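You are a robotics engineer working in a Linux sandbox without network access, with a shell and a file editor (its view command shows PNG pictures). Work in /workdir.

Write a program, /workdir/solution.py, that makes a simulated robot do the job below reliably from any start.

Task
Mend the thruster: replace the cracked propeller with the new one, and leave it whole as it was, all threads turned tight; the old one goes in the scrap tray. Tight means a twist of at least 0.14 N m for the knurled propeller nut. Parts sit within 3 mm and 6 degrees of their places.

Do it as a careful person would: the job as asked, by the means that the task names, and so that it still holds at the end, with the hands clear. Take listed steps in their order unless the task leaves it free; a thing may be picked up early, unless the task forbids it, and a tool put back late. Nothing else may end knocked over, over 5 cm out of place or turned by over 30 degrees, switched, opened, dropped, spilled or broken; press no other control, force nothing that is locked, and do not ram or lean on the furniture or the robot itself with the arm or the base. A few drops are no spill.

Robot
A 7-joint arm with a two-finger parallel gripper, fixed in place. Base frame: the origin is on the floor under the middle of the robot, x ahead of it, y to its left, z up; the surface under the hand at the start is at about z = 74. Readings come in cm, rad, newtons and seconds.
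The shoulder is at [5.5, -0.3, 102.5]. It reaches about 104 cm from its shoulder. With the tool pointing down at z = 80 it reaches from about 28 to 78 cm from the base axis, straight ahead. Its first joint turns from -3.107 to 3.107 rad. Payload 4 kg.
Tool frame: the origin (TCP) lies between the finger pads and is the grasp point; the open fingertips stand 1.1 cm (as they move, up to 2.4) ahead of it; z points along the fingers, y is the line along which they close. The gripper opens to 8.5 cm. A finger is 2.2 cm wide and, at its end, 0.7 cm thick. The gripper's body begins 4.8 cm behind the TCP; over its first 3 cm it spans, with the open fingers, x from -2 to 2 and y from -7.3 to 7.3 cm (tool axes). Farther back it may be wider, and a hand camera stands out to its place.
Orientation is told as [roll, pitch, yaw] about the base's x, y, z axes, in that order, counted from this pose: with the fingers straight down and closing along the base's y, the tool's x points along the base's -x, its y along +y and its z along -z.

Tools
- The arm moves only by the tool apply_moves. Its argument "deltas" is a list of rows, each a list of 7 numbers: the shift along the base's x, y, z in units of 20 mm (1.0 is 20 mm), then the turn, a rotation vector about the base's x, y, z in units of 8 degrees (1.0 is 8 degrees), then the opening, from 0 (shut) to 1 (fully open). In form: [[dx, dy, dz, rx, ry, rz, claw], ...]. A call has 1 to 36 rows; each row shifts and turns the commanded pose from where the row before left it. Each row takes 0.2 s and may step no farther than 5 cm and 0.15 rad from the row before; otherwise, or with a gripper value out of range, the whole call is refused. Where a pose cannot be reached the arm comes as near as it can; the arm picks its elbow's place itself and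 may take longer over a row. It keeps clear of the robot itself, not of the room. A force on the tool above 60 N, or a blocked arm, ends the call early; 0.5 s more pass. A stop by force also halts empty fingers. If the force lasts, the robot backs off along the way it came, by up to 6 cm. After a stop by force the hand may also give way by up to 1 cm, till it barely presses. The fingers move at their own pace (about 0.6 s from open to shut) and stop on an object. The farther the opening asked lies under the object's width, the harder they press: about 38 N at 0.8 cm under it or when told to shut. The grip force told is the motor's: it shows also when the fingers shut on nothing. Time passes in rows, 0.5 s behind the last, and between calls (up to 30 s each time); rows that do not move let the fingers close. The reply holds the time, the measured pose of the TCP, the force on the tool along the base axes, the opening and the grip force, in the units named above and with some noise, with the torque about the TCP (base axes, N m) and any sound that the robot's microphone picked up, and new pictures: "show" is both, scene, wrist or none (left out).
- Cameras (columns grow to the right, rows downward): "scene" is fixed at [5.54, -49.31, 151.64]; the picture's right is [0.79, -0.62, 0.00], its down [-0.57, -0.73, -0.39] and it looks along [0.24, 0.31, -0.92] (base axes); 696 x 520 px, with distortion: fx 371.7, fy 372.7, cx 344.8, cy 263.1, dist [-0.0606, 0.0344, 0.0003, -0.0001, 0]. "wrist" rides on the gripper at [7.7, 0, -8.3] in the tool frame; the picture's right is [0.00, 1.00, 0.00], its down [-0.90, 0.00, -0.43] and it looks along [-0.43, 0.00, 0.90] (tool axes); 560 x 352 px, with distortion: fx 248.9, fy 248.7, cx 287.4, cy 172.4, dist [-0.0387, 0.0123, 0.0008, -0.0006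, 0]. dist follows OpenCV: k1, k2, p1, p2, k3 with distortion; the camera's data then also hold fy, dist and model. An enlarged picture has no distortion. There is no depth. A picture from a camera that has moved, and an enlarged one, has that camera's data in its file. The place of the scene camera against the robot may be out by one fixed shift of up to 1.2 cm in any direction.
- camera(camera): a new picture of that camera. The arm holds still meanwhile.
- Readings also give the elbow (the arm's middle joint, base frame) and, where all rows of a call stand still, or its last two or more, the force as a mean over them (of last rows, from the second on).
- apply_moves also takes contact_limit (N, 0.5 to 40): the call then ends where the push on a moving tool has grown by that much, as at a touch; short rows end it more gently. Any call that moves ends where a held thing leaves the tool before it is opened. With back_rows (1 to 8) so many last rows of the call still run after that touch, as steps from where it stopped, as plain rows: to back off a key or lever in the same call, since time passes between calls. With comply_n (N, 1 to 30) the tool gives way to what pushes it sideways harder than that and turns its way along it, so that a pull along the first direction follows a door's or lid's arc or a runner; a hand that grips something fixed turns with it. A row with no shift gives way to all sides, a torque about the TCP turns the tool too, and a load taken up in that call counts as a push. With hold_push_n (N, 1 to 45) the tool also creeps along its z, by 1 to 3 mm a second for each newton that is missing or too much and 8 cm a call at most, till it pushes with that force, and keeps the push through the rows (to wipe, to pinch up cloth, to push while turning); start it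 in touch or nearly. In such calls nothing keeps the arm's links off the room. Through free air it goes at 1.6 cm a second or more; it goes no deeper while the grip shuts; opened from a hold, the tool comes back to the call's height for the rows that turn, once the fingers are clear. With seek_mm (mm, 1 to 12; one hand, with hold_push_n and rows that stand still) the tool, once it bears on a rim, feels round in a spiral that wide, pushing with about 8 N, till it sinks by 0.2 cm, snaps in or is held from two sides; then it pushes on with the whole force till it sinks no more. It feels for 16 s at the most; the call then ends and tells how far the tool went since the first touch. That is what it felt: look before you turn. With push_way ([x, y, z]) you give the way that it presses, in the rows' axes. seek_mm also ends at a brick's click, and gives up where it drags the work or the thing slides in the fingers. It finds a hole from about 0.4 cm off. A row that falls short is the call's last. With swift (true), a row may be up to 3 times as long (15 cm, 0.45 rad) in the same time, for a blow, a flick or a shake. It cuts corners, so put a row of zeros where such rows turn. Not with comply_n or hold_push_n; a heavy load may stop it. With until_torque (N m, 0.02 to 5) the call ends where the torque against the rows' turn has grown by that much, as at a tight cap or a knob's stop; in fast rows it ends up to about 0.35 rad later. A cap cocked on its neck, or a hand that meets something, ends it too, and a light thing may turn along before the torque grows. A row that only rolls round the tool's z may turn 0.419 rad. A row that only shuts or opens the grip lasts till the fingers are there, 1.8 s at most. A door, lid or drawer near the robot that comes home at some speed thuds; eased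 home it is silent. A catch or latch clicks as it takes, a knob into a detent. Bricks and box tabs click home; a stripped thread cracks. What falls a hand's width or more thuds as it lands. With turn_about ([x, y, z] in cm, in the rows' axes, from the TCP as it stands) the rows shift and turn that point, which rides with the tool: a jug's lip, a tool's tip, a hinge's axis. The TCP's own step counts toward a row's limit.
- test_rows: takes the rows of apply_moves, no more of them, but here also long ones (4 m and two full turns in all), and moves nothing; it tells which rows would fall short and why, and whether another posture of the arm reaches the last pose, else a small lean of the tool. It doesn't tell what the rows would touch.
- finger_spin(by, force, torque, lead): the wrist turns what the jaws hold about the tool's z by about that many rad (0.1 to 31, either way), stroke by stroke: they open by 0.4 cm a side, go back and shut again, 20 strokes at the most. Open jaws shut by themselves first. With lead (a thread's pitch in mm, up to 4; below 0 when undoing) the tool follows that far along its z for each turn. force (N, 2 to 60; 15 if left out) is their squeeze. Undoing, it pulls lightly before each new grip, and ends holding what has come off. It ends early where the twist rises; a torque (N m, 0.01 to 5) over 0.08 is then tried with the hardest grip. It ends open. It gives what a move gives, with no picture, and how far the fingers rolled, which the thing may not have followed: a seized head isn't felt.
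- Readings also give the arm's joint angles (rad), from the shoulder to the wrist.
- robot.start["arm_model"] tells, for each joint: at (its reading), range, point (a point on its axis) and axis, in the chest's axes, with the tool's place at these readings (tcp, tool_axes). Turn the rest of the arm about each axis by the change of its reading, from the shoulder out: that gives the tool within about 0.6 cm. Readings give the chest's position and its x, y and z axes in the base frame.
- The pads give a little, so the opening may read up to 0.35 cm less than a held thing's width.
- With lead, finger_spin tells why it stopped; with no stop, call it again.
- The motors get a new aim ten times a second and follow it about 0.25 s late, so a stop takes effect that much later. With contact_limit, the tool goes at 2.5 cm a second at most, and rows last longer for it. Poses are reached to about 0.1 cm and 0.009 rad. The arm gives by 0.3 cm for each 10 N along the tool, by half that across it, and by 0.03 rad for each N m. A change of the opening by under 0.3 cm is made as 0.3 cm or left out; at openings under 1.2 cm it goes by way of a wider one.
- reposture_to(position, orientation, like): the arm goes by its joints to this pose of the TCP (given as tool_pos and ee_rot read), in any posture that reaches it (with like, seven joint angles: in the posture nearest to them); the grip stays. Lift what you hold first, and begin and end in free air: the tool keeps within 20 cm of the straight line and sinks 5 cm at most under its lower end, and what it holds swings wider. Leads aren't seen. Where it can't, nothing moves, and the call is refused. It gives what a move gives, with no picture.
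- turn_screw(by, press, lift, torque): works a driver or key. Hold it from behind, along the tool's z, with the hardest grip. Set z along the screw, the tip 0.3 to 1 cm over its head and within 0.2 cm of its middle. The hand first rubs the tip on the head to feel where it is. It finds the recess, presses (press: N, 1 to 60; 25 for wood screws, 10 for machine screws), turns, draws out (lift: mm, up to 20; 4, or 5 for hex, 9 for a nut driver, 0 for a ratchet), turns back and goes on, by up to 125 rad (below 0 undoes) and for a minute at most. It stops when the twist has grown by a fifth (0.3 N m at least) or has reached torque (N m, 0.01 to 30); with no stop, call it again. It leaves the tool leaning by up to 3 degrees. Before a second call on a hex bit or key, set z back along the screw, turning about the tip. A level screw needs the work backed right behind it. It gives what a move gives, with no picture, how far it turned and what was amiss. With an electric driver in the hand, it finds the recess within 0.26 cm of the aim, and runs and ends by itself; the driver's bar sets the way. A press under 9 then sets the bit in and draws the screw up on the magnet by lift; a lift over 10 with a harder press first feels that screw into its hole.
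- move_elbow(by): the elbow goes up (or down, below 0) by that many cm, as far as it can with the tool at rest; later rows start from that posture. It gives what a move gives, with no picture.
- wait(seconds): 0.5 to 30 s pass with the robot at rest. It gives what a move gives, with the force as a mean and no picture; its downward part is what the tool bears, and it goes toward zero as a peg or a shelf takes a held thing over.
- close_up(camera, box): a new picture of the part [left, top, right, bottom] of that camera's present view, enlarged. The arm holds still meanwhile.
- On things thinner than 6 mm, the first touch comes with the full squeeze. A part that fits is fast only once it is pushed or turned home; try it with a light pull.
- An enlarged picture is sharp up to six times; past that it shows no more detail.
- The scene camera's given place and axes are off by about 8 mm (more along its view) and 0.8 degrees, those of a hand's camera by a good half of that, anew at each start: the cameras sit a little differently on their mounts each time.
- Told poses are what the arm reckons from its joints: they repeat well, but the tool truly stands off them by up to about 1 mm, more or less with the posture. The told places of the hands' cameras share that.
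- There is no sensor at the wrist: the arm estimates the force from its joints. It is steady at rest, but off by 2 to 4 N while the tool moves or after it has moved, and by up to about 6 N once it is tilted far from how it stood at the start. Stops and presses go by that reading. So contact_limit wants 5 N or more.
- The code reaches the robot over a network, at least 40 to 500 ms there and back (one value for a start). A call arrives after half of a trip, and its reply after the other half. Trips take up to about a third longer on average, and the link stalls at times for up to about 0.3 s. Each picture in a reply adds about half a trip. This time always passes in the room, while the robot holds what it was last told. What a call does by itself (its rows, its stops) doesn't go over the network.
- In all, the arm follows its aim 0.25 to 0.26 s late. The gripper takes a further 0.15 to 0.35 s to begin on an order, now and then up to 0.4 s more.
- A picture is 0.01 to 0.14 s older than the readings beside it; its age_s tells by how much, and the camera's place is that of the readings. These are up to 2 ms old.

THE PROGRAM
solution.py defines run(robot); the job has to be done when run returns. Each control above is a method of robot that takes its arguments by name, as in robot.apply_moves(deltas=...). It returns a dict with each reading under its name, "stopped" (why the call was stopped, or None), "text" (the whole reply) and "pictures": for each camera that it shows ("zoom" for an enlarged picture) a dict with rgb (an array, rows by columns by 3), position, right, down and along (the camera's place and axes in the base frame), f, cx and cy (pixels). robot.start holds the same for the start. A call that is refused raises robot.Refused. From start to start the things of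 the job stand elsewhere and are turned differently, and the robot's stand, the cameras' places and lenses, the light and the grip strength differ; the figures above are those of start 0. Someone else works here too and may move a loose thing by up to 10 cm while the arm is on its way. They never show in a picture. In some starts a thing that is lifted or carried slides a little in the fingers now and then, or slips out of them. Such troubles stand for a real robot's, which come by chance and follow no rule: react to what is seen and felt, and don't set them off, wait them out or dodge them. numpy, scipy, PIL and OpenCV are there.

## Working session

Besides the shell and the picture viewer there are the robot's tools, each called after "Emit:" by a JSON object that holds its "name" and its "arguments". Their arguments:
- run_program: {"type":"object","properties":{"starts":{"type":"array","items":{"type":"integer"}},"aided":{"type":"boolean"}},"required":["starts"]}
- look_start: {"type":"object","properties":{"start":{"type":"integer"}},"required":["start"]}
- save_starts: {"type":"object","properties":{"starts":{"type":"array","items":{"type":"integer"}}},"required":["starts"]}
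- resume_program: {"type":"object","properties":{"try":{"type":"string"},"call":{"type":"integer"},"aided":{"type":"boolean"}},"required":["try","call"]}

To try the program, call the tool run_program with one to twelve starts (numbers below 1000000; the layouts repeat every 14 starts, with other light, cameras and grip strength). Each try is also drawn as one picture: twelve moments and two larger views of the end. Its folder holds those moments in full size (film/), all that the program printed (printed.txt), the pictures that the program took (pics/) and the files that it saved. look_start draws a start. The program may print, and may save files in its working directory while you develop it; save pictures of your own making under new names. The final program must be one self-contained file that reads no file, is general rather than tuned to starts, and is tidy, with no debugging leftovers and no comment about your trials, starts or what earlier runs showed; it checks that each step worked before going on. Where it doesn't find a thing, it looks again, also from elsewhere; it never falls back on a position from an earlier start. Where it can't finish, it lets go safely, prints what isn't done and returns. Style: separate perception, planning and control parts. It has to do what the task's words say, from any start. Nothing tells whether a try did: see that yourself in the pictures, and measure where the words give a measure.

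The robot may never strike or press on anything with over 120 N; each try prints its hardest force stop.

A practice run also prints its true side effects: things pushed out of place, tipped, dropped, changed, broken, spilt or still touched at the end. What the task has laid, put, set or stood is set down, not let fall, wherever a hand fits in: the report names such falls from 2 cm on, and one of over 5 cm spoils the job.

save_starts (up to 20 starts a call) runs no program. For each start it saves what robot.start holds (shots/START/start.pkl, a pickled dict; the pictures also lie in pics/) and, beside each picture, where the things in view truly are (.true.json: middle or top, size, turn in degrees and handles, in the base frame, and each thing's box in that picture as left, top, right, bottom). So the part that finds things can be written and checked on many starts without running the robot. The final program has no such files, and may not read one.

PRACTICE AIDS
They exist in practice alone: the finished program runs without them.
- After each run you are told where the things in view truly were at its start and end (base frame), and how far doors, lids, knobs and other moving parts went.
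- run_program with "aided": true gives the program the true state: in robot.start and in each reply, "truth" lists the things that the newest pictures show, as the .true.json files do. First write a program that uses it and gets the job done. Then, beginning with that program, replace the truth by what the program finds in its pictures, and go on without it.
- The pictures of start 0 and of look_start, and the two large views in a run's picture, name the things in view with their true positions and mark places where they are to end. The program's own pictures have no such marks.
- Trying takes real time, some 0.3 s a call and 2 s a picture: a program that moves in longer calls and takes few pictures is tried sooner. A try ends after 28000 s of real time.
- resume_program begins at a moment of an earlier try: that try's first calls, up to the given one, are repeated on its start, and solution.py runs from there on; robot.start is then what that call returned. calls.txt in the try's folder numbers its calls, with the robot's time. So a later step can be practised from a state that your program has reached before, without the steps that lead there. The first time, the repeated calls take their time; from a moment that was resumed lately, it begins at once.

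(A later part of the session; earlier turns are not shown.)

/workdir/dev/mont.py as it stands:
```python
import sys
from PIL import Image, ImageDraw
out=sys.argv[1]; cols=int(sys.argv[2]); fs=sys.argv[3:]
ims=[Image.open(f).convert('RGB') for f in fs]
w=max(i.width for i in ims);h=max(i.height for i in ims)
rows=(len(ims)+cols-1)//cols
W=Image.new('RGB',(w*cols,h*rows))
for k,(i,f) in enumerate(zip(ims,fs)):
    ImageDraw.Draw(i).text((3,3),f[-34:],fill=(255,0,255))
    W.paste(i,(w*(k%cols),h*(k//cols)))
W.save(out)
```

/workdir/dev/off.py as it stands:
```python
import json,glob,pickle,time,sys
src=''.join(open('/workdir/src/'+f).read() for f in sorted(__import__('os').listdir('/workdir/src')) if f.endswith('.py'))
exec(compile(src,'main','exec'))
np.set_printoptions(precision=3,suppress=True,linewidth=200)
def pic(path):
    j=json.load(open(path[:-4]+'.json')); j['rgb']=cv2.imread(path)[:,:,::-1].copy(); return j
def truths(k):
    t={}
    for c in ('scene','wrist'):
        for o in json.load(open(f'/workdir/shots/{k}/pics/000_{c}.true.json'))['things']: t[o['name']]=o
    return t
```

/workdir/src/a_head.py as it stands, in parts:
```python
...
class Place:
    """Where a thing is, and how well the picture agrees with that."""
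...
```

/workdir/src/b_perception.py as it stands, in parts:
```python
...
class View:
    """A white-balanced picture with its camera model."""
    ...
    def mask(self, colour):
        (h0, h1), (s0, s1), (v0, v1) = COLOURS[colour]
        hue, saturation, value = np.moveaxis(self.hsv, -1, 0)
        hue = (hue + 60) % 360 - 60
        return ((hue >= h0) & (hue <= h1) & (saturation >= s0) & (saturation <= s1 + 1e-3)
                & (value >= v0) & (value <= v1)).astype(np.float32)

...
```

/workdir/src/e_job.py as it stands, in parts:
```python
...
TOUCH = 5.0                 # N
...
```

```bash
cd /workdir; cut -c1-250 runs/017_start10/log.txt | grep -v "TRUE" | sed -n '2,16p;34,52p'; grep -h -A1 calibrate runs/017_*/log.txt | cut -c1-250 | grep calib;  python dev/mont.py dev/m.png 3 $(ls runs/017_start10/pics/*.png | grep -v 000_ | head -9)
```

```text
       find_widely ['base plate'] Place(xy=array([ 35.145, -54.041]), angle=np.float64(0.8), score=0.5442204475402832)
       find_widely ['base plate'] Place(xy=array([ -2.226, -28.763]), angle=np.float64(0.71), score=-0.15635375678539276)
       find_widely ['base plate'] Place(xy=array([66.055, 12.97 ]), angle=np.float64(2.2600000000000002), score=3.346508060593533e-17)
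       find_widely ['base plate'] Place(xy=array([72.466, 25.689]), angle=np.float64(1.1099999999999999), score=-0.02065500244498253)
       find_widely ['base plate'] Place(xy=array([ 38.105, -62.789]), angle=np.float64(0.69), score=-0.29840633273124695)
       find_widely ['base plate'] Place(xy=array([ 34.451, -55.464]), angle=np.float64(0.7599999999999999), score=0.4388814866542816)
       find_widely ['base plate'] Place(xy=array([ 59.629, -55.906]), angle=np.float64(1.14), score=-0.23207560181617737)
       find_widely ['base plate'] Place(xy=array([ 55.272, -49.848]), angle=np.float64(1.42), score=-0.3916977047920227)
2 move<look_towards<find_thruster  t 6.2 [28.77, -42.34, 104.96] [-0.002, 0.0, 0.498] F [0.1, 0.5, 2.6] w 8.52 j3,7 -0.035 -1.576  
3 look<look_towards<find_thruster camera 
       find_widely ['base plate'] Place(xy=array([ 34.157, -55.364]), angle=np.float64(0.7599999999999999), score=0.3477972745895386)
4 move<travel<survey  t 11.9 [34.05, -55.36, 98.1] [-0.005, 0.0, -2.916] F [-0.8, 0.1, -0.2] w 8.52 j3,7 -0.576 1.124  
5 look<survey<_run_code camera 
6 close_up<survey<_run_code close_up {'box': [238, 116, 338, 179]}
7 move<travel<survey  t 13.4 [34.04, -55.47, 91.15] [-0.005, 0.0, -2.92] F [0.5, 0.5, 0.7] w 8.52 j3,7 -0.583 1.077  
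24 move<travel<touch_table  t 26.9 [26.63, -47.22, 91.11] [-0.009, -0.002, 0.765] F [0.5, -0.6, 1.2] w 2.0 j3,7 -0.058 -1.241  
25 move<travel<touch_table  t 29.4 [26.59, -47.25, 79.0] [-0.003, -0.002, 0.764] F [-1.2, 1.6, 1.7] w 2.0 j3,7 -0.056 -1.255  
26 move<feel_down<touch_table {'contact_limit': 7.0} t 30.9 [26.64, -47.25, 77.53] [-0.005, -0.002, 0.766] F [-1.2, 1.8, 1.3] w 2.0 j3,7 -0.051 -1.253  
27 move<feel_down<touch_table {'contact_limit': 5.0} t 33.8 [26.68, -47.24, 76.36] [-0.005, -0.002, 0.766] F [1.0, 0.2, 2.9] w 2.0 j3,7 -0.045 -1.251 stopped in row 11: the force on the tool changed by as much as was asked; the commanded pose now lie
28 move<touch_table<survey  t 35.6 [26.6, -47.23, 91.03] [-0.007, -0.002, 0.766] F [1.3, 1.5, -0.5] w 2.0 j3,7 -0.054 -1.239  
29 set_opening<touch_table<survey  t 37.2 [26.6, -47.23, 90.99] [-0.007, -0.002, 0.764] F [1.3, 1.4, -0.3] w 8.52 j3,7 -0.054 -1.239  
       find_widely ['base plate'] Place(xy=array([ 34.746, -56.199]), angle=np.float64(0.78), score=0.16434244811534882)
       find_widely ['base plate'] Place(xy=array([ 35.465, -56.898]), angle=np.float64(0.7599999999999999), score=0.1251707375049591)
       find_widely ['base plate'] Place(xy=array([ 35.129, -56.699]), angle=np.float64(0.71), score=0.1621553897857666)
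       find_widely ['base plate'] Place(xy=array([ 34.309, -55.957]), angle=np.float64(0.79), score=0.18371275067329407)
       find_widely ['base plate'] Place(xy=array([ 34.32 , -55.369]), angle=np.float64(0.78), score=0.3025784194469452)
       find_widely ['base plate'] Place(xy=array([ 34.189, -55.443]), angle=np.float64(0.78), score=0.2289658784866333)
       calibrate [] (array([-3.425,  0.908,  1.345, -0.013, -0.185,  0.388]), Place(xy=array([ 34.629, -55.482]), angle=np.float64(-1.9365436624436005), score=0.3884619941414826))
       find_widely ['scrap tray'] Place(xy=array([ 31.18 , -75.835]), angle=np.float64(2.68), score=0.5422402024269104)
       find_widely ['scrap tray'] Place(xy=array([ 30.72 , -76.568]), angle=np.float64(2.69), score=0.3554724156856537)
       find_widely ['scrap tray'] Place(xy=array([  8.252, -66.066]), angle=np.float64(3.0), score=3.599551212651875e-17)
       find_widely ['new propeller'] Place(xy=array([ 35.867, -40.015]), angle=np.float64(1.79), score=0.7307347059249878)
       find_widely ['new propeller'] Place(xy=array([ 35.789, -39.842]), angle=np.float64(1.79), score=0.8018289804458618)
       find_widely ['new propeller'] Place(xy=array([ 35.705, -39.693]), angle=np.float64(1.77), score=0.7782938480377197)
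       calibrate [] (array([-0.845, -0.166,  0.162,  0.   , -0.019,  0.056]), Place(xy=array([ 45.167, -52.197]), angle=np.float64(-2.295414983173583), score=0.3827062595181303))
       calibrate [] (array([-3.425,  0.908,  1.345, -0.013, -0.185,  0.388]), Place(xy=array([ 34.629, -55.482]), angle=np.float64(-1.9365436624436005), score=0.3884619941414826))
       calibrate [] (array([ 0.603,  0.285, -0.516, -0.008,  0.019, -0.041]), Place(xy=array([ 58.78 , -10.092]), angle=np.float64(-1.605719794009922), score=0.31576652068641875))
       calibrate [] (array([-1.551,  0.09 , -1.06 ,  0.002, -0.064,  0.143]), Place(xy=array([ 68.811, -19.916]), angle=np.float64(-1.4025990914406254), score=0.2901960038522532))
```

View /workdir/dev/m.png

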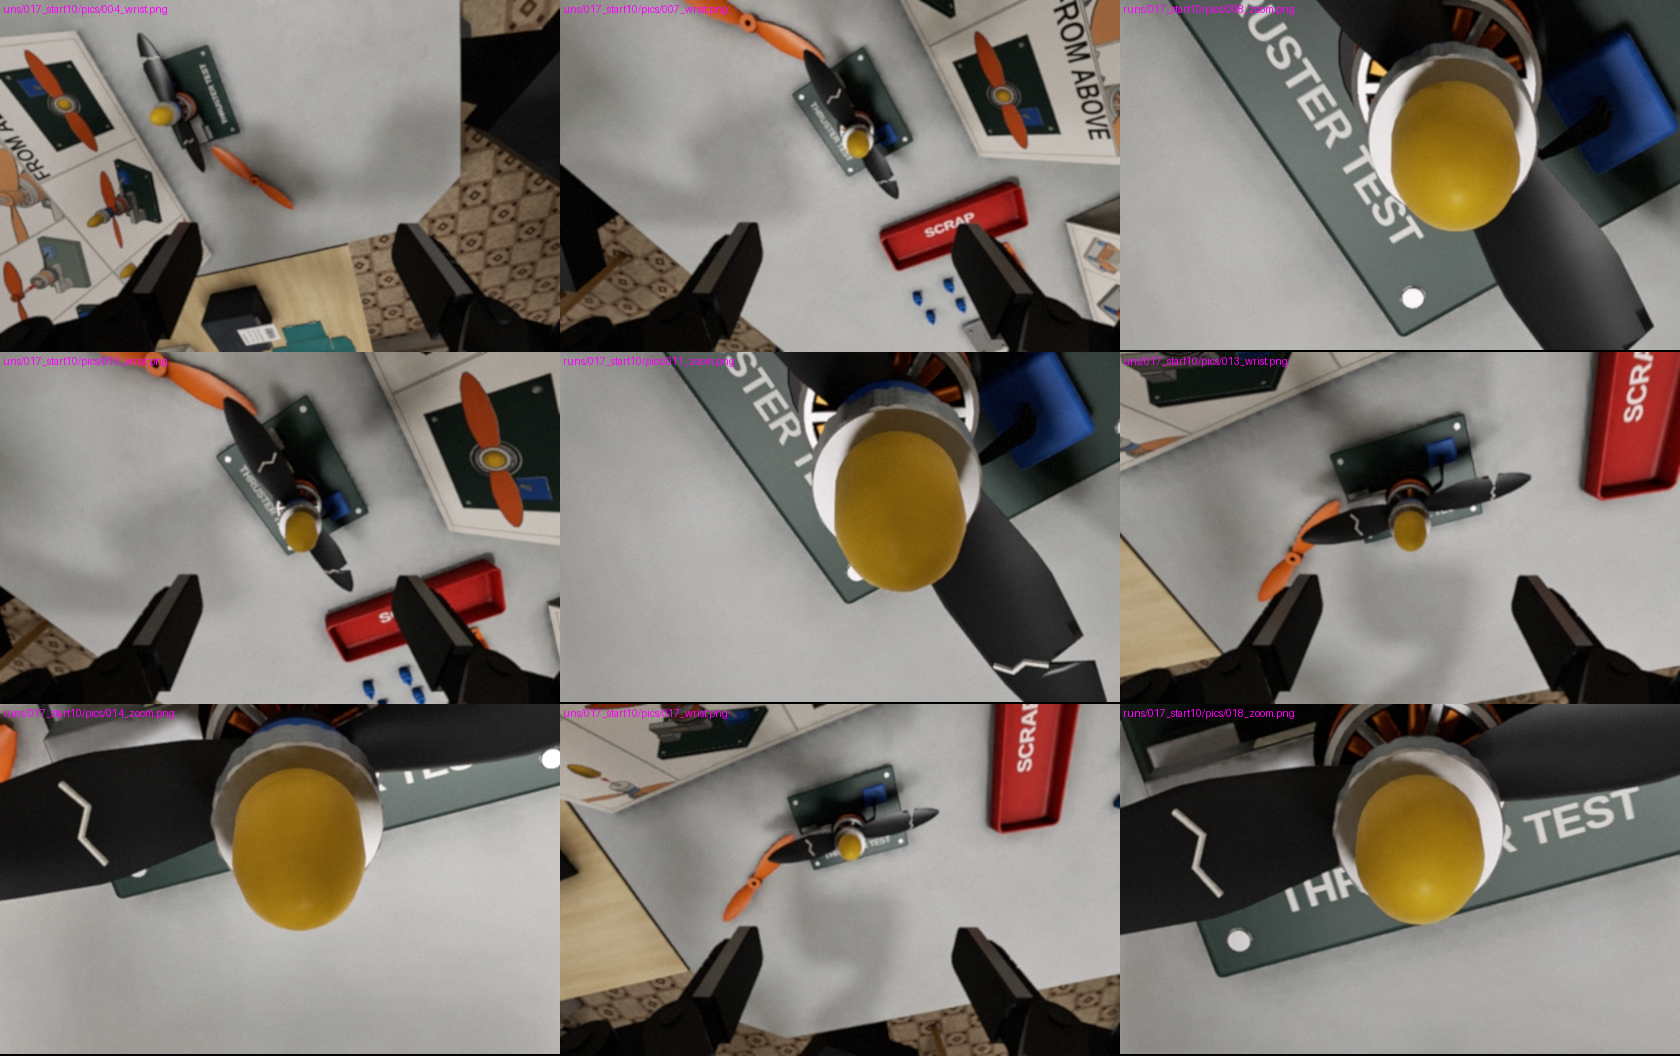

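```bash
cd /workdir; cat > dev/t2.py <<'E'
exec(open('dev/off.py').read())
ims=[]
for f in sys.argv[2:]:
    v=View(pic(f)); im=(np.clip(v.rgb*160,0,255)).astype(np.uint8)
    m=np.zeros_like(im)
    for c,col in (('table',(90,90,90)),('black',(40,0,60)),('green',(0,255,0)),('yellow',(255,255,0)),('orange',(255,128,0)),('red',(255,0,0)),('blue',(0,80,255))): m[v.mask(c)>0]=col
    ims.append(m[:,:,::-1]); print(f,v.white)
n=int(sys.argv[1])
while len(ims)%n: ims.append(ims[0]*0)
cv2.imwrite('dev/m.png',np.vstack([np.hstack(ims[i:i+n]) for i in range(0,len(ims),n)]))
E
python dev/t2.py 3 runs/017_start10/pics/{004,007,013}_wrist.png $(ls runs/017_start3/pics/*wrist.png | sed -n '2,4p'); cut -c1-200 runs/017_start3/log.txt | grep -v "TRUE.*\(damper\|cradle\|leaflet\|mailer\|label\|plate\|tray\)" | awk '/plan_grasp/{c++} c>=1 && c<=3' | grep -v "settle" | head -60
```

```text
runs/017_start10/pics/004_wrist.png [168.88 166.8  163.08]
runs/017_start10/pics/007_wrist.png [170.96 168.28 164.08]
runs/017_start10/pics/013_wrist.png [173.72 171.8  168.52]
runs/017_start3/pics/004_wrist.png [165.48 169.36 167.44]
runs/017_start3/pics/006_wrist.png [164.24 168.36 165.8 ]
runs/017_start3/pics/010_wrist.png [152.08 155.84 153.36]
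       plan_grasp ['new propeller'] Grasp(along=-5, heading=np.float64(4.831592653589793), width=np.float64(2.2711111111111113))
127 set_opening<pick_up  t 447.2 [74.71, -14.84, 93.95] [-0.047, 0.021, 1.744] F [0.9, 1.3, 0.8] w 3.25 j3,7 0.262 -1.131  
128 move<travel<pick_up  t 448.5 [75.03, -11.02, 91.01] [-0.009, 0.006, 1.697] F [-0.1, 1.0, 1.0] w 3.25 j3,7 0.265 -1.232  
129 move<pick_up {'contact_limit': 8.0} t 454.2 [74.96, -10.96, 79.42] [-0.002, 0.002, 1.691] F [-0.2, 0.3, 0.2] w 3.25 j3,7 0.257 -1.208  
130 close_up<see_closely<pick_up close_up {'box': [237, 72, 374, 158]}
       find_closely ['new propeller'] Place(xy=array([ 76.248, -15.884]), angle=0.0, score=0.8428939580917358)
135 move<reach_round<pick_up {'contact_limit': 6.0} t 462.8 [75.67, -10.91, 76.45] [-0.002, 0.002, 1.691] F [1.2, 1.6, -0.1] w 3.25 j3,7 0.253 -1.213  
136 set_opening<grip<close_on  t 464.2 [75.89, -10.96, 77.59] [-0.017, 0.007, 1.691] F [-4.1, 1.5, 12.2] w 0.28 j3,7 0.255 -1.213  
137 set_opening<close_on<pick_up  t 465.9 [75.71, -10.92, 76.5] [-0.002, 0.002, 1.691] F [1.2, 1.9, -0.1] w 3.27 j3,7 0.253 -1.213  
138 move<travel<look_over  t 468.9 [75.7, -10.95, 90.79] [-0.028, 0.012, 1.691] F [-0.2, 2.8, -1.4] w 3.27 j3,7 0.26 -1.239  
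139 move<travel<look_over  t 470.4 [75.64, -15.92, 93.87] [-0.082, 0.03, 1.743] F [0.7, 1.6, -0.2] w 3.27 j3,7 0.25 -1.119  
140 look<look_over<locate camera 
      TRUE new propeller [78.8, -16.3, 74.5] 71.0 0 rel [  3.16  -0.38 -19.37]
       find_widely ['new propeller'] Place(xy=array([ 78.793, -15.977]), angle=np.float64(1.41), score=0.9164160490036011)
141 move<travel<look_over  t 472.6 [76.36, -16.42, 93.81] [-0.101, 0.044, 1.74] F [0.7, 0.0, 0.0] w 3.27 j3,7 0.251 -1.119  
142 look<look_over<locate camera 
       find_widely ['new propeller'] Place(xy=array([ 78.736, -16.19 ]), angle=np.float64(1.41), score=0.9056549072265625)
       plan_grasp ['new propeller'] Grasp(along=0, heading=np.float64(4.551592653589793), width=np.float64(1.8))
143 set_opening<pick_up  t 475.1 [76.35, -16.42, 93.96] [-0.101, 0.044, 1.74] F [0.3, -0.3, 0.4] w 2.8 j3,7 0.251 -1.119  
144 move<travel<pick_up  t 476.9 [78.76, -16.19, 90.88] [-0.154, 0.014, 1.41] F [-0.1, 1.3, 1.2] w 2.8 j3,7 0.286 -1.454  
145 move<pick_up {'contact_limit': 8.0} t 482.5 [78.74, -16.2, 79.42] [-0.091, 0.002, 1.413] F [1.5, 1.9, 1.0] w 2.8 j3,7 0.274 -1.443  
146 close_up<see_closely<pick_up close_up {'box': [237, 155, 357, 231]}
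      TRUE new propeller [81.7, -22.8, 74.5] 70.0 0 rel [ 2.96 -6.6  -4.92]
       find_closely ['new propeller'] Place(xy=array([ 78.736, -16.907]), angle=0.0, score=-0.0)
147 move<travel<look_over  t 485.5 [78.73, -16.24, 90.92] [-0.155, 0.009, 1.414] F [0.4, 0.6, 0.5] w 2.8 j3,7 0.276 -1.45  
148 move<travel<look_over  t 487.1 [76.35, -16.6, 93.85] [-0.108, 0.043, 1.744] F [0.2, 1.2, -0.8] w 2.8 j3,7 0.239 -1.11  
149 look<look_over<locate camera 
       find_widely ['new propeller'] Place(xy=array([ 82.646, -22.05 ]), angle=np.float64(1.4), score=0.8855768442153931)
150 move<travel<look_over  t 489.6 [77.46, -22.96, 93.96] [-0.185, 0.095, 1.735] F [0.5, 1.5, -0.3] w 2.8 j3,7 0.237 -1.033  
151 look<look_over<locate camera 
       find_widely ['new propeller'] Place(xy=array([ 81.486, -22.766]), angle=np.float64(1.4000000000000001), score=0.9068396687507629)
       plan_grasp ['new propeller'] Grasp(along=0, heading=np.float64(4.5415926535897935), width=np.float64(1.8))
152 set_opening<pick_up  t 491.8 [77.45, -22.93, 93.94] [-0.185, 0.096, 1.735] F [-0.5, 1.7, 0.0] w 2.8 j3,7 0.239 -1.033  
153 move<travel<pick_up  t 493.5 [81.44, -22.72, 90.81] [-0.29, 0.04, 1.396] F [1.0, 1.5, 0.3] w 2.8 j3,7 0.274 -1.389  
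154 move<pick_up {'contact_limit': 8.0} t 499.0 [81.5, -22.78, 79.39] [-0.23, 0.033, 1.393] F [-0.8, 1.6, 1.5] w 2.8 j3,7 0.267 -1.391  
155 close_up<see_closely<pick_up close_up {'box': [246, 159, 367, 235]}
       find_closely ['new propeller'] Place(xy=array([ 81.652, -22.902]), angle=0.0, score=0.7866734266281128)
158 move<reach_round<pick_up {'contact_limit': 6.0} t 504.9 [81.72, -22.91, 76.73] [-0.227, 0.025, 1.393] F [0.9, 0.2, 4.4] w 2.8 j3,7 0.262 -1.388  
159 set_opening<grip<close_on  t 506.4 [81.75, -22.97, 76.82] [-0.231, 0.025, 1.392] F [-0.5, 1.7, 4.5] w 1.8 j3,7 0.262 -1.388  
160 move<pick_up  t 508.4 [81.71, -22.88, 78.52] [-0.234, 0.031, 1.395] F [0.7, 2.0, 0.3] w 1.73 j3,7 0.265 -1.389  
161 move<travel<park  t 511.2 [81.63, -22.88, 90.74] [-0.298, 0.029, 1.391] F [0.3, 0.6, 0.3] w 1.73 j3,7 0.262 -1.389  
162 move<travel<park  t 512.9 [81.64, -22.94, 90.94] [-0.276, 0.131, 1.728] F [0.8, 1.3, 0.3] w 1.73 j3,7 0.223 -1.045  
163 look<free_spot<park camera 
      TRUE new propeller [82.3, -22.9, 88.7] 80.0 14 rel [ 0.66  0.04 -2.24]
       plan_free_spot [] None
164 move<travel<free_spot  t 516.6 [55.01, -22.29, 94.88] [-0.005, -0.001, 1.745] F [1.1, 1.3, 0.5] w 1.73 j3,7 0.279 -0.834  
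165 look<free_spot<park camera 
      TRUE new propeller [55.0, -22.1, 92.6] 80.0 3 rel [-0.01  0.19 -2.28]
       plan_free_spot [] [ 44.009 -24.759]
166 move<travel<park  t 519.2 [44.01, -24.71, 90.83] [-0.007, -0.002, 1.745] F [1.7, 1.5, 0.0] w 1.73 j3,7 0.288 -0.66  
167 move<travel<park  t 521.5 [44.03, -24.8, 80.4] [-0.005, -0.001, 1.745] F [-0.1, 1.0, 0.4] w 1.73 j3,7 0.241 -0.597  
168 move<feel_down<park {'contact_limit': 7.0} t 524.4 [44.02, -24.76, 77.39] [-0.005, -0.001, 1.745] F [1.5, 0.5, -0.5] w 1.73 j3,7 0.222 -0.579  
169 move<feel_down<park {'contact_limit': 5.0} t 526.5 [44.07, -24.82, 76.89] [-0.005, -0.001, 1.745] F [1.8, 0.4, 0.3] w 1.73 j3,7 0.218 -0.576 stopped in row 6: the force on the tool changed by as m
170 move<feel_down<park  t 527.6 [44.05, -24.79, 77.09] [-0.005, -0.001, 1.745] F [1.4, -0.5, -0.4] w 1.73 j3,7 0.22 -0.578  
171 move<feel_down<park {'contact_limit': 5.0} t 529.4 [44.05, -24.79, 76.87] [-0.005, -0.001, 1.745] F [-0.4, -0.5, 0.8] w 1.68 j3,7 0.218 -0.576 stopped in row 5: the force on the tool changed by as
172 set_opening<let_go<park  t 531.2 [44.06, -24.79, 76.87] [-0.005, -0.001, 1.745] F [-0.4, -0.6, 0.6] w 2.8 j3,7 0.218 -0.576  
173 move<let_go<park  t 533.1 [44.06, -24.76, 79.39] [-0.005, 0.0, 1.745] F [0.6, 0.5, 0.0] w 2.8 j3,7 0.237 -0.59  
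174 move<let_go<park  t 535.0 [44.06, -24.73, 90.96] [-0.005, 0.0, 1.745] F [1.7, 0.7, 0.6] w 2.8 j3,7 0.302 -0.654  
175 move<travel<look_over  t 536.3 [44.06, -24.76, 93.98] [-0.005, 0.0, 1.743] F [0.5, 1.8, -0.7] w 2.8 j3,7 0.312 -0.67  
176 look<look_over<locate camera 
```

View /workdir/dev/m.png

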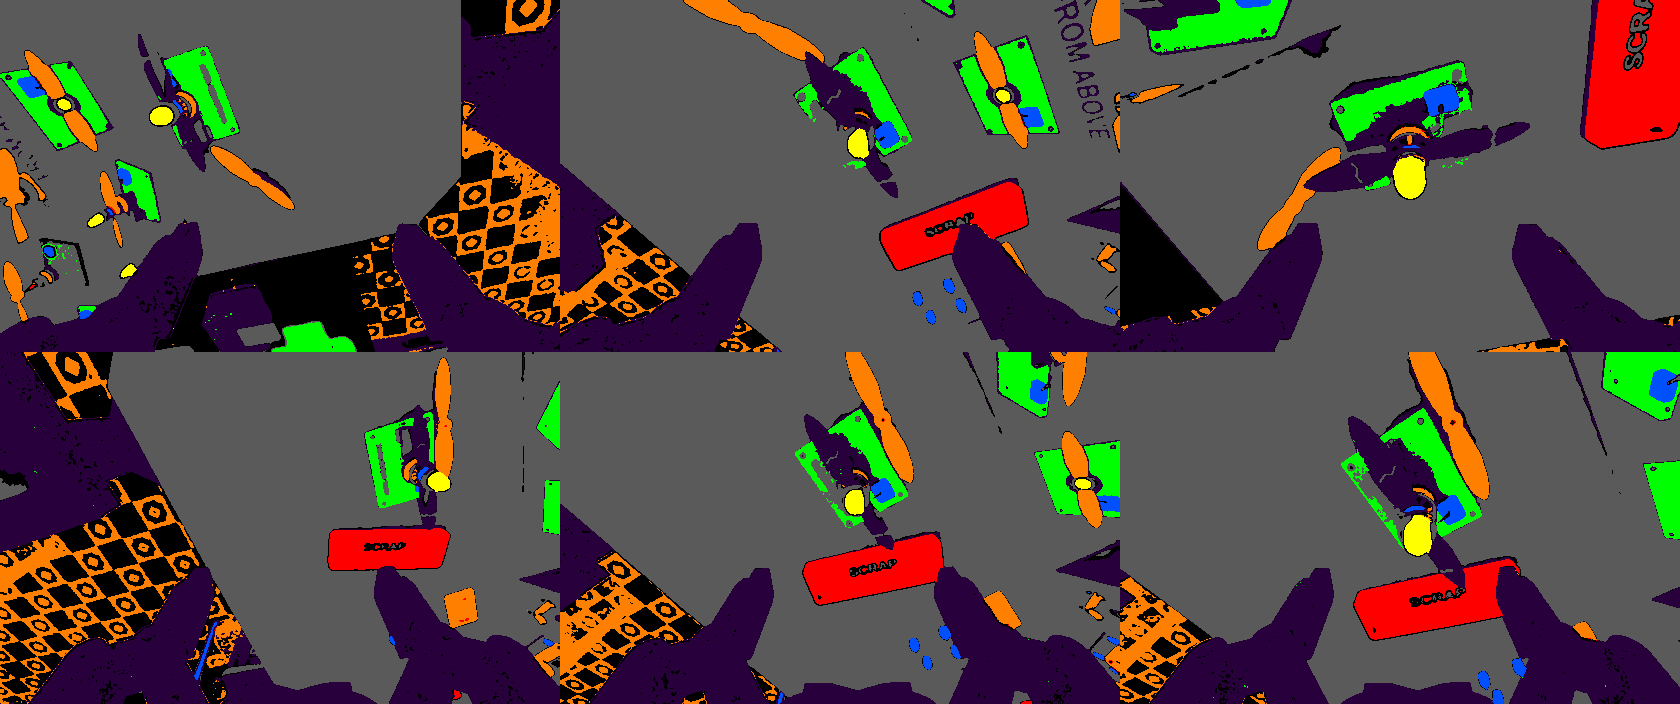

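```bash
cd /workdir; cat > dev/lg.sh <<'E'
#!/bin/bash
# lg.sh rundir from to : compact log
grep -v "TRUE.*\(damper\|cradle\|leaflet\|mailer\|label\|plate\|tray\)" $1/log.txt | awk -v a=$2 -v b=$3 '/^[0-9]+ /{n=$1} n>=a && n<=b' | sed -e 's/np.float64//g; s/stopped in row \([0-9]*\): the force on the tool changed.*only to[^|]*/TOUCH/; s/stopped in row \([0-9]*\): the force on the tool changed[^|]*\(heard.*\)\?/TOUCH\1 \2/; s/Place(xy=array//; s/\(\.[0-9][0-9][0-9]\)[0-9]*/\1/g; s/contact_limit/cl/; s/ j3,7 / j /; s/  */ /g' | cut -c1-${4:-200}
E
chmod +x dev/lg.sh; dev/lg.sh runs/017_start0 168 256 | grep -v "travel\|settle\|let_go\|look_over\|set_opening<pick"; grep -h "force on the tool changed" runs/017_start0/log.txt | tail -1
```

```text
172 move<reach_round<pick_up {'cl': 6.0} t 496.4 [33.43, -49.73, 76.52] [0.004, -0.005, 0.845] F [0.1, -0.8, 0.3] w 3.16 j 0.344 -0.969 
173 set_opening<grip<close_on t 497.8 [33.41, -49.72, 76.52] [0.004, -0.005, 0.845] F [0.3, -0.8, 0.4] w 2.19 j 0.344 -0.969 
174 move<pick_up t 499.5 [33.43, -49.75, 78.56] [0.003, -0.005, 0.844] F [-0.4, -1.2, 0.3] w 2.19 j 0.354 -0.976 
177 close_up<see_closely<put_on close_up {'box': [220, 176, 373, 273]}
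 TRUE blue clamp washer [45.2, -52.2, 88.8] -135.0 0 rel [ 0.01 -0.04 -2.16]
 find_closely ['washer'] ([ 45.193, -52.226]), angle=0.0, score=0.574)
180 move<feel_down<put_on {'cl': 9.0} t 509.3 [45.15, -52.16, 85.57] [0.003, -0.006, 0.845] F [-0.1, -1.7, 0.2] w 2.19 j 0.391 -1.201 
181 move<feel_down<put_on {'cl': 7.0} t 512.2 [45.18, -52.17, 84.63] [0.003, -0.006, 0.845] F [-0.1, -1.0, 1.2] w 2.19 j 0.389 -1.199 TOUCH11 
186 close_up<check_seated<fit_washer close_up {'box': [229, 130, 358, 211]}
 TRUE blue clamp washer [45.2, -52.2, 82.5] -135.0 0 rel [ 0.04 -0.03 -8.46]
 find_closely ['washer'] ([ 45.177, -52.212]), angle=0.0, score=0.572)
 find_widely ['propeller nut'] ([ 41.629, -40.089]), angle=0.0, score=0.974)
 plan_grasp ['propeller nut'] Grasp(along=0, heading=(-2.295), width=2.8)
191 move<pick_up {'cl': 8.0} t 527.5 [41.6, -40.13, 79.71] [0.005, -0.005, 0.843] F [-0.1, -1.1, -0.3] w 3.76 j 0.372 -1.169 
192 close_up<see_closely<pick_up close_up {'box': [223, 150, 367, 241]}
 find_closely ['propeller nut'] ([ 41.606, -40.098]), angle=0.0, score=0.761)
199 move<reach_round<pick_up {'cl': 6.0} t 537.6 [41.66, -40.07, 76.52] [0.005, -0.005, 0.845] F [-0.1, -0.4, 0.6] w 3.76 j 0.358 -1.152 
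200 set_opening<grip<close_on t 538.9 [41.66, -40.11, 76.57] [0.004, -0.005, 0.845] F [0.1, -0.8, 1.5] w 2.6 j 0.358 -1.152 
201 move<pick_up t 540.6 [41.66, -40.11, 78.54] [0.004, -0.005, 0.845] F [0.1, -0.4, -0.8] w 2.6 j 0.37 -1.162 
204 close_up<see_closely<put_on close_up {'box': [209, 173, 384, 283]}
 TRUE knurled propeller nut [45.2, -52.2, 89.0] -154.0 0 rel [ 0.03 0.02 -1.87]
 find_closely ['propeller nut'] ([ 45.206, -52.228]), angle=0.0, score=0.666)
211 move<feel_down<put_on {'cl': 9.0} t 555.0 [45.06, -52.26, 87.01] [0.005, -0.005, 0.845] F [0.3, -1.5, 0.6] w 2.6 j 0.414 -1.196 
212 move<feel_down<put_on {'cl': 7.0} t 557.9 [45.11, -52.21, 86.08] [0.003, -0.005, 0.845] F [0.2, -1.2, 1.2] w 2.6 j 0.412 -1.192 TOUCH11 
213 spin<fit_nut<_run_code {'by': 12.566, 'force': 15, 'torque': 0.3, 'lead': 1.0} t 616.6 [45.08, -52.24, 85.86] [0.003, -0.014, 0.843] F [0.3, -0.5, -0.4] w 3.88 j 0.389 -1.196 fingers rolled: 12.56
214 move<recentre<fit_nut t 617.5 [45.16, -52.18, 85.9] [0.002, 0.005, 0.843] F [0.3, -0.5, -0.1] w 3.88 j 0.4 -1.204 
215 spin<fit_nut<_run_code {'by': 12.566, 'force': 15, 'torque': 0.3, 'lead': 1.0} t 676.5 [45.15, -52.19, 85.71] [0.016, -0.002, 0.84] F [1.3, -0.6, 0.5] w 3.88 j 0.394 -1.211 fingers rolled: 12.566|
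216 move<recentre<fit_nut t 677.4 [45.22, -52.19, 85.71] [-0.002, 0.005, 0.84] F [1.0, -0.7, 0.8] w 3.88 j 0.398 -1.208 
217 spin<fit_nut<_run_code {'by': 12.566, 'force': 15, 'torque': 0.3, 'lead': 1.0} t 744.4 [45.09, -52.14, 85.57] [-0.002, 0.018, 1.543] F [0.1, -1.0, 0.5] w 3.96 j 0.26 -0.56 the twist at the wrist r
218 move<recentre<fit_nut t 746.3 [45.17, -52.17, 85.57] [-0.001, 0.0, 0.848] F [-0.5, -0.1, 0.0] w 3.96 j 0.4 -1.192 
219 spin<fit_nut<_run_code {'by': 12.566, 'force': 15, 'torque': 0.3, 'lead': 1.0} t 758.5 [45.09, -52.22, 85.53] [0.002, 0.002, 0.82] F [0.2, -0.6, 0.0] w 3.93 j 0.405 -1.218 the twist at the wrist r
224 close_up<check_seated<fit_nut close_up {'box': [225, 135, 361, 221]}
 TRUE knurled propeller nut [45.1, -52.2, 83.6] -154.0 0 rel [ 0.01 -0.01 -7.43]
 find_closely ['propeller nut'] ([ 45.127, -52.244]), angle=0.0, score=0.595)
 find_widely ['spinner cone'] ([ 37.152, -44.559]), angle=0.0, score=0.883)
 plan_grasp ['spinner cone'] Grasp(along=0, heading=(-2.295), width=2.0)
229 move<pick_up {'cl': 8.0} t 773.0 [37.13, -44.5, 81.22] [0.004, 0.0, 0.846] F [-0.3, -1.5, -0.2] w 2.99 j 0.389 -1.065 
230 close_up<see_closely<pick_up close_up {'box': [234, 152, 354, 227]}
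 find_closely ['spinner cone'] ([ 37.21 , -44.433]), angle=0.0, score=1.0)
233 move<reach_round<pick_up {'cl': 6.0} t 779.1 [37.26, -44.41, 76.6] [0.002, 0.0, 0.846] F [-0.5, -0.9, 0.5] w 2.99 j 0.365 -1.042 
234 set_opening<grip<close_on t 780.6 [37.26, -44.42, 76.59] [0.002, 0.002, 0.846] F [-0.5, -1.0, 0.6] w 2.01 j 0.365 -1.042 
235 move<pick_up t 782.4 [37.23, -44.42, 78.62] [0.002, 0.002, 0.846] F [0.3, -0.7, -0.1] w 2.01 j 0.379 -1.051 
238 close_up<see_closely<put_on close_up {'box': [218, 191, 376, 290]}
 TRUE yellow spinner cone [45.2, -52.1, 89.7] -135.0 0 rel [ 0.05 0.05 -1.24]
 find_closely ['spinner cone'] ([ 45.179, -52.153]), angle=0.0, score=0.875)
245 move<feel_down<put_on {'cl': 9.0} t 795.7 [45.08, -52.15, 87.83] [0.002, 0.0, 0.846] F [-1.0, -0.2, 0.9] w 2.01 j 0.421 -1.196 
246 move<feel_down<put_on {'cl': 7.0} t 798.7 [45.08, -52.2, 87.02] [-0.003, 0.002, 0.849] F [-0.6, -0.5, 1.1] w 2.01 j 0.419 -1.19 TOUCH11 
247 move<feel_down<put_on t 799.6 [45.11, -52.19, 87.24] [-0.003, 0.002, 0.849] F [-0.5, -0.9, 0.3] w 2.01 j 0.419 -1.19 
248 move<feel_down<put_on {'cl': 7.0} t 801.7 [45.11, -52.21, 87.01] [-0.003, 0.002, 0.849] F [-0.4, -1.3, 1.0] w 2.01 j 0.419 -1.19 TOUCH7 
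249 move<fit_cone {'cl': 22.0} t 805.0 [45.07, -52.22, 86.87] [-0.005, 0.002, 0.85] F [-0.5, -1.0, 0.6] w 2.01 j 0.417 -1.187 TOUCH13 
254 close_up<check_seated<fit_cone close_up {'box': [218, 147, 373, 244]}
 TRUE yellow spinner cone [45.1, -52.2, 85.6] -136.0 0 rel [-0.04 0.04 -5.37]
 find_closely ['spinner cone'] ([ 45.083, -52.267]), angle=0.0, score=1.0)
256 set_opening<withdraw<_run_code t 813.9 [36.18, -44.26, 98.9] [-0.004, 0.0, 0.85] F [0.3, 0.0, -0.6] w 8.52 j 0.463 -1.119 
249 move<fit_cone {'contact_limit': 22.0} t 805.0 [45.07, -52.22, 86.87] [-0.005, 0.002, 0.85] F [-0.5, -1.0, 0.6] w 2.01 j3,7 0.417 -1.187 stopped in row 13: the force on the tool changed by as much as was asked; the commanded pose now lies on the row's line, as far along as the tool got heard: snap
```

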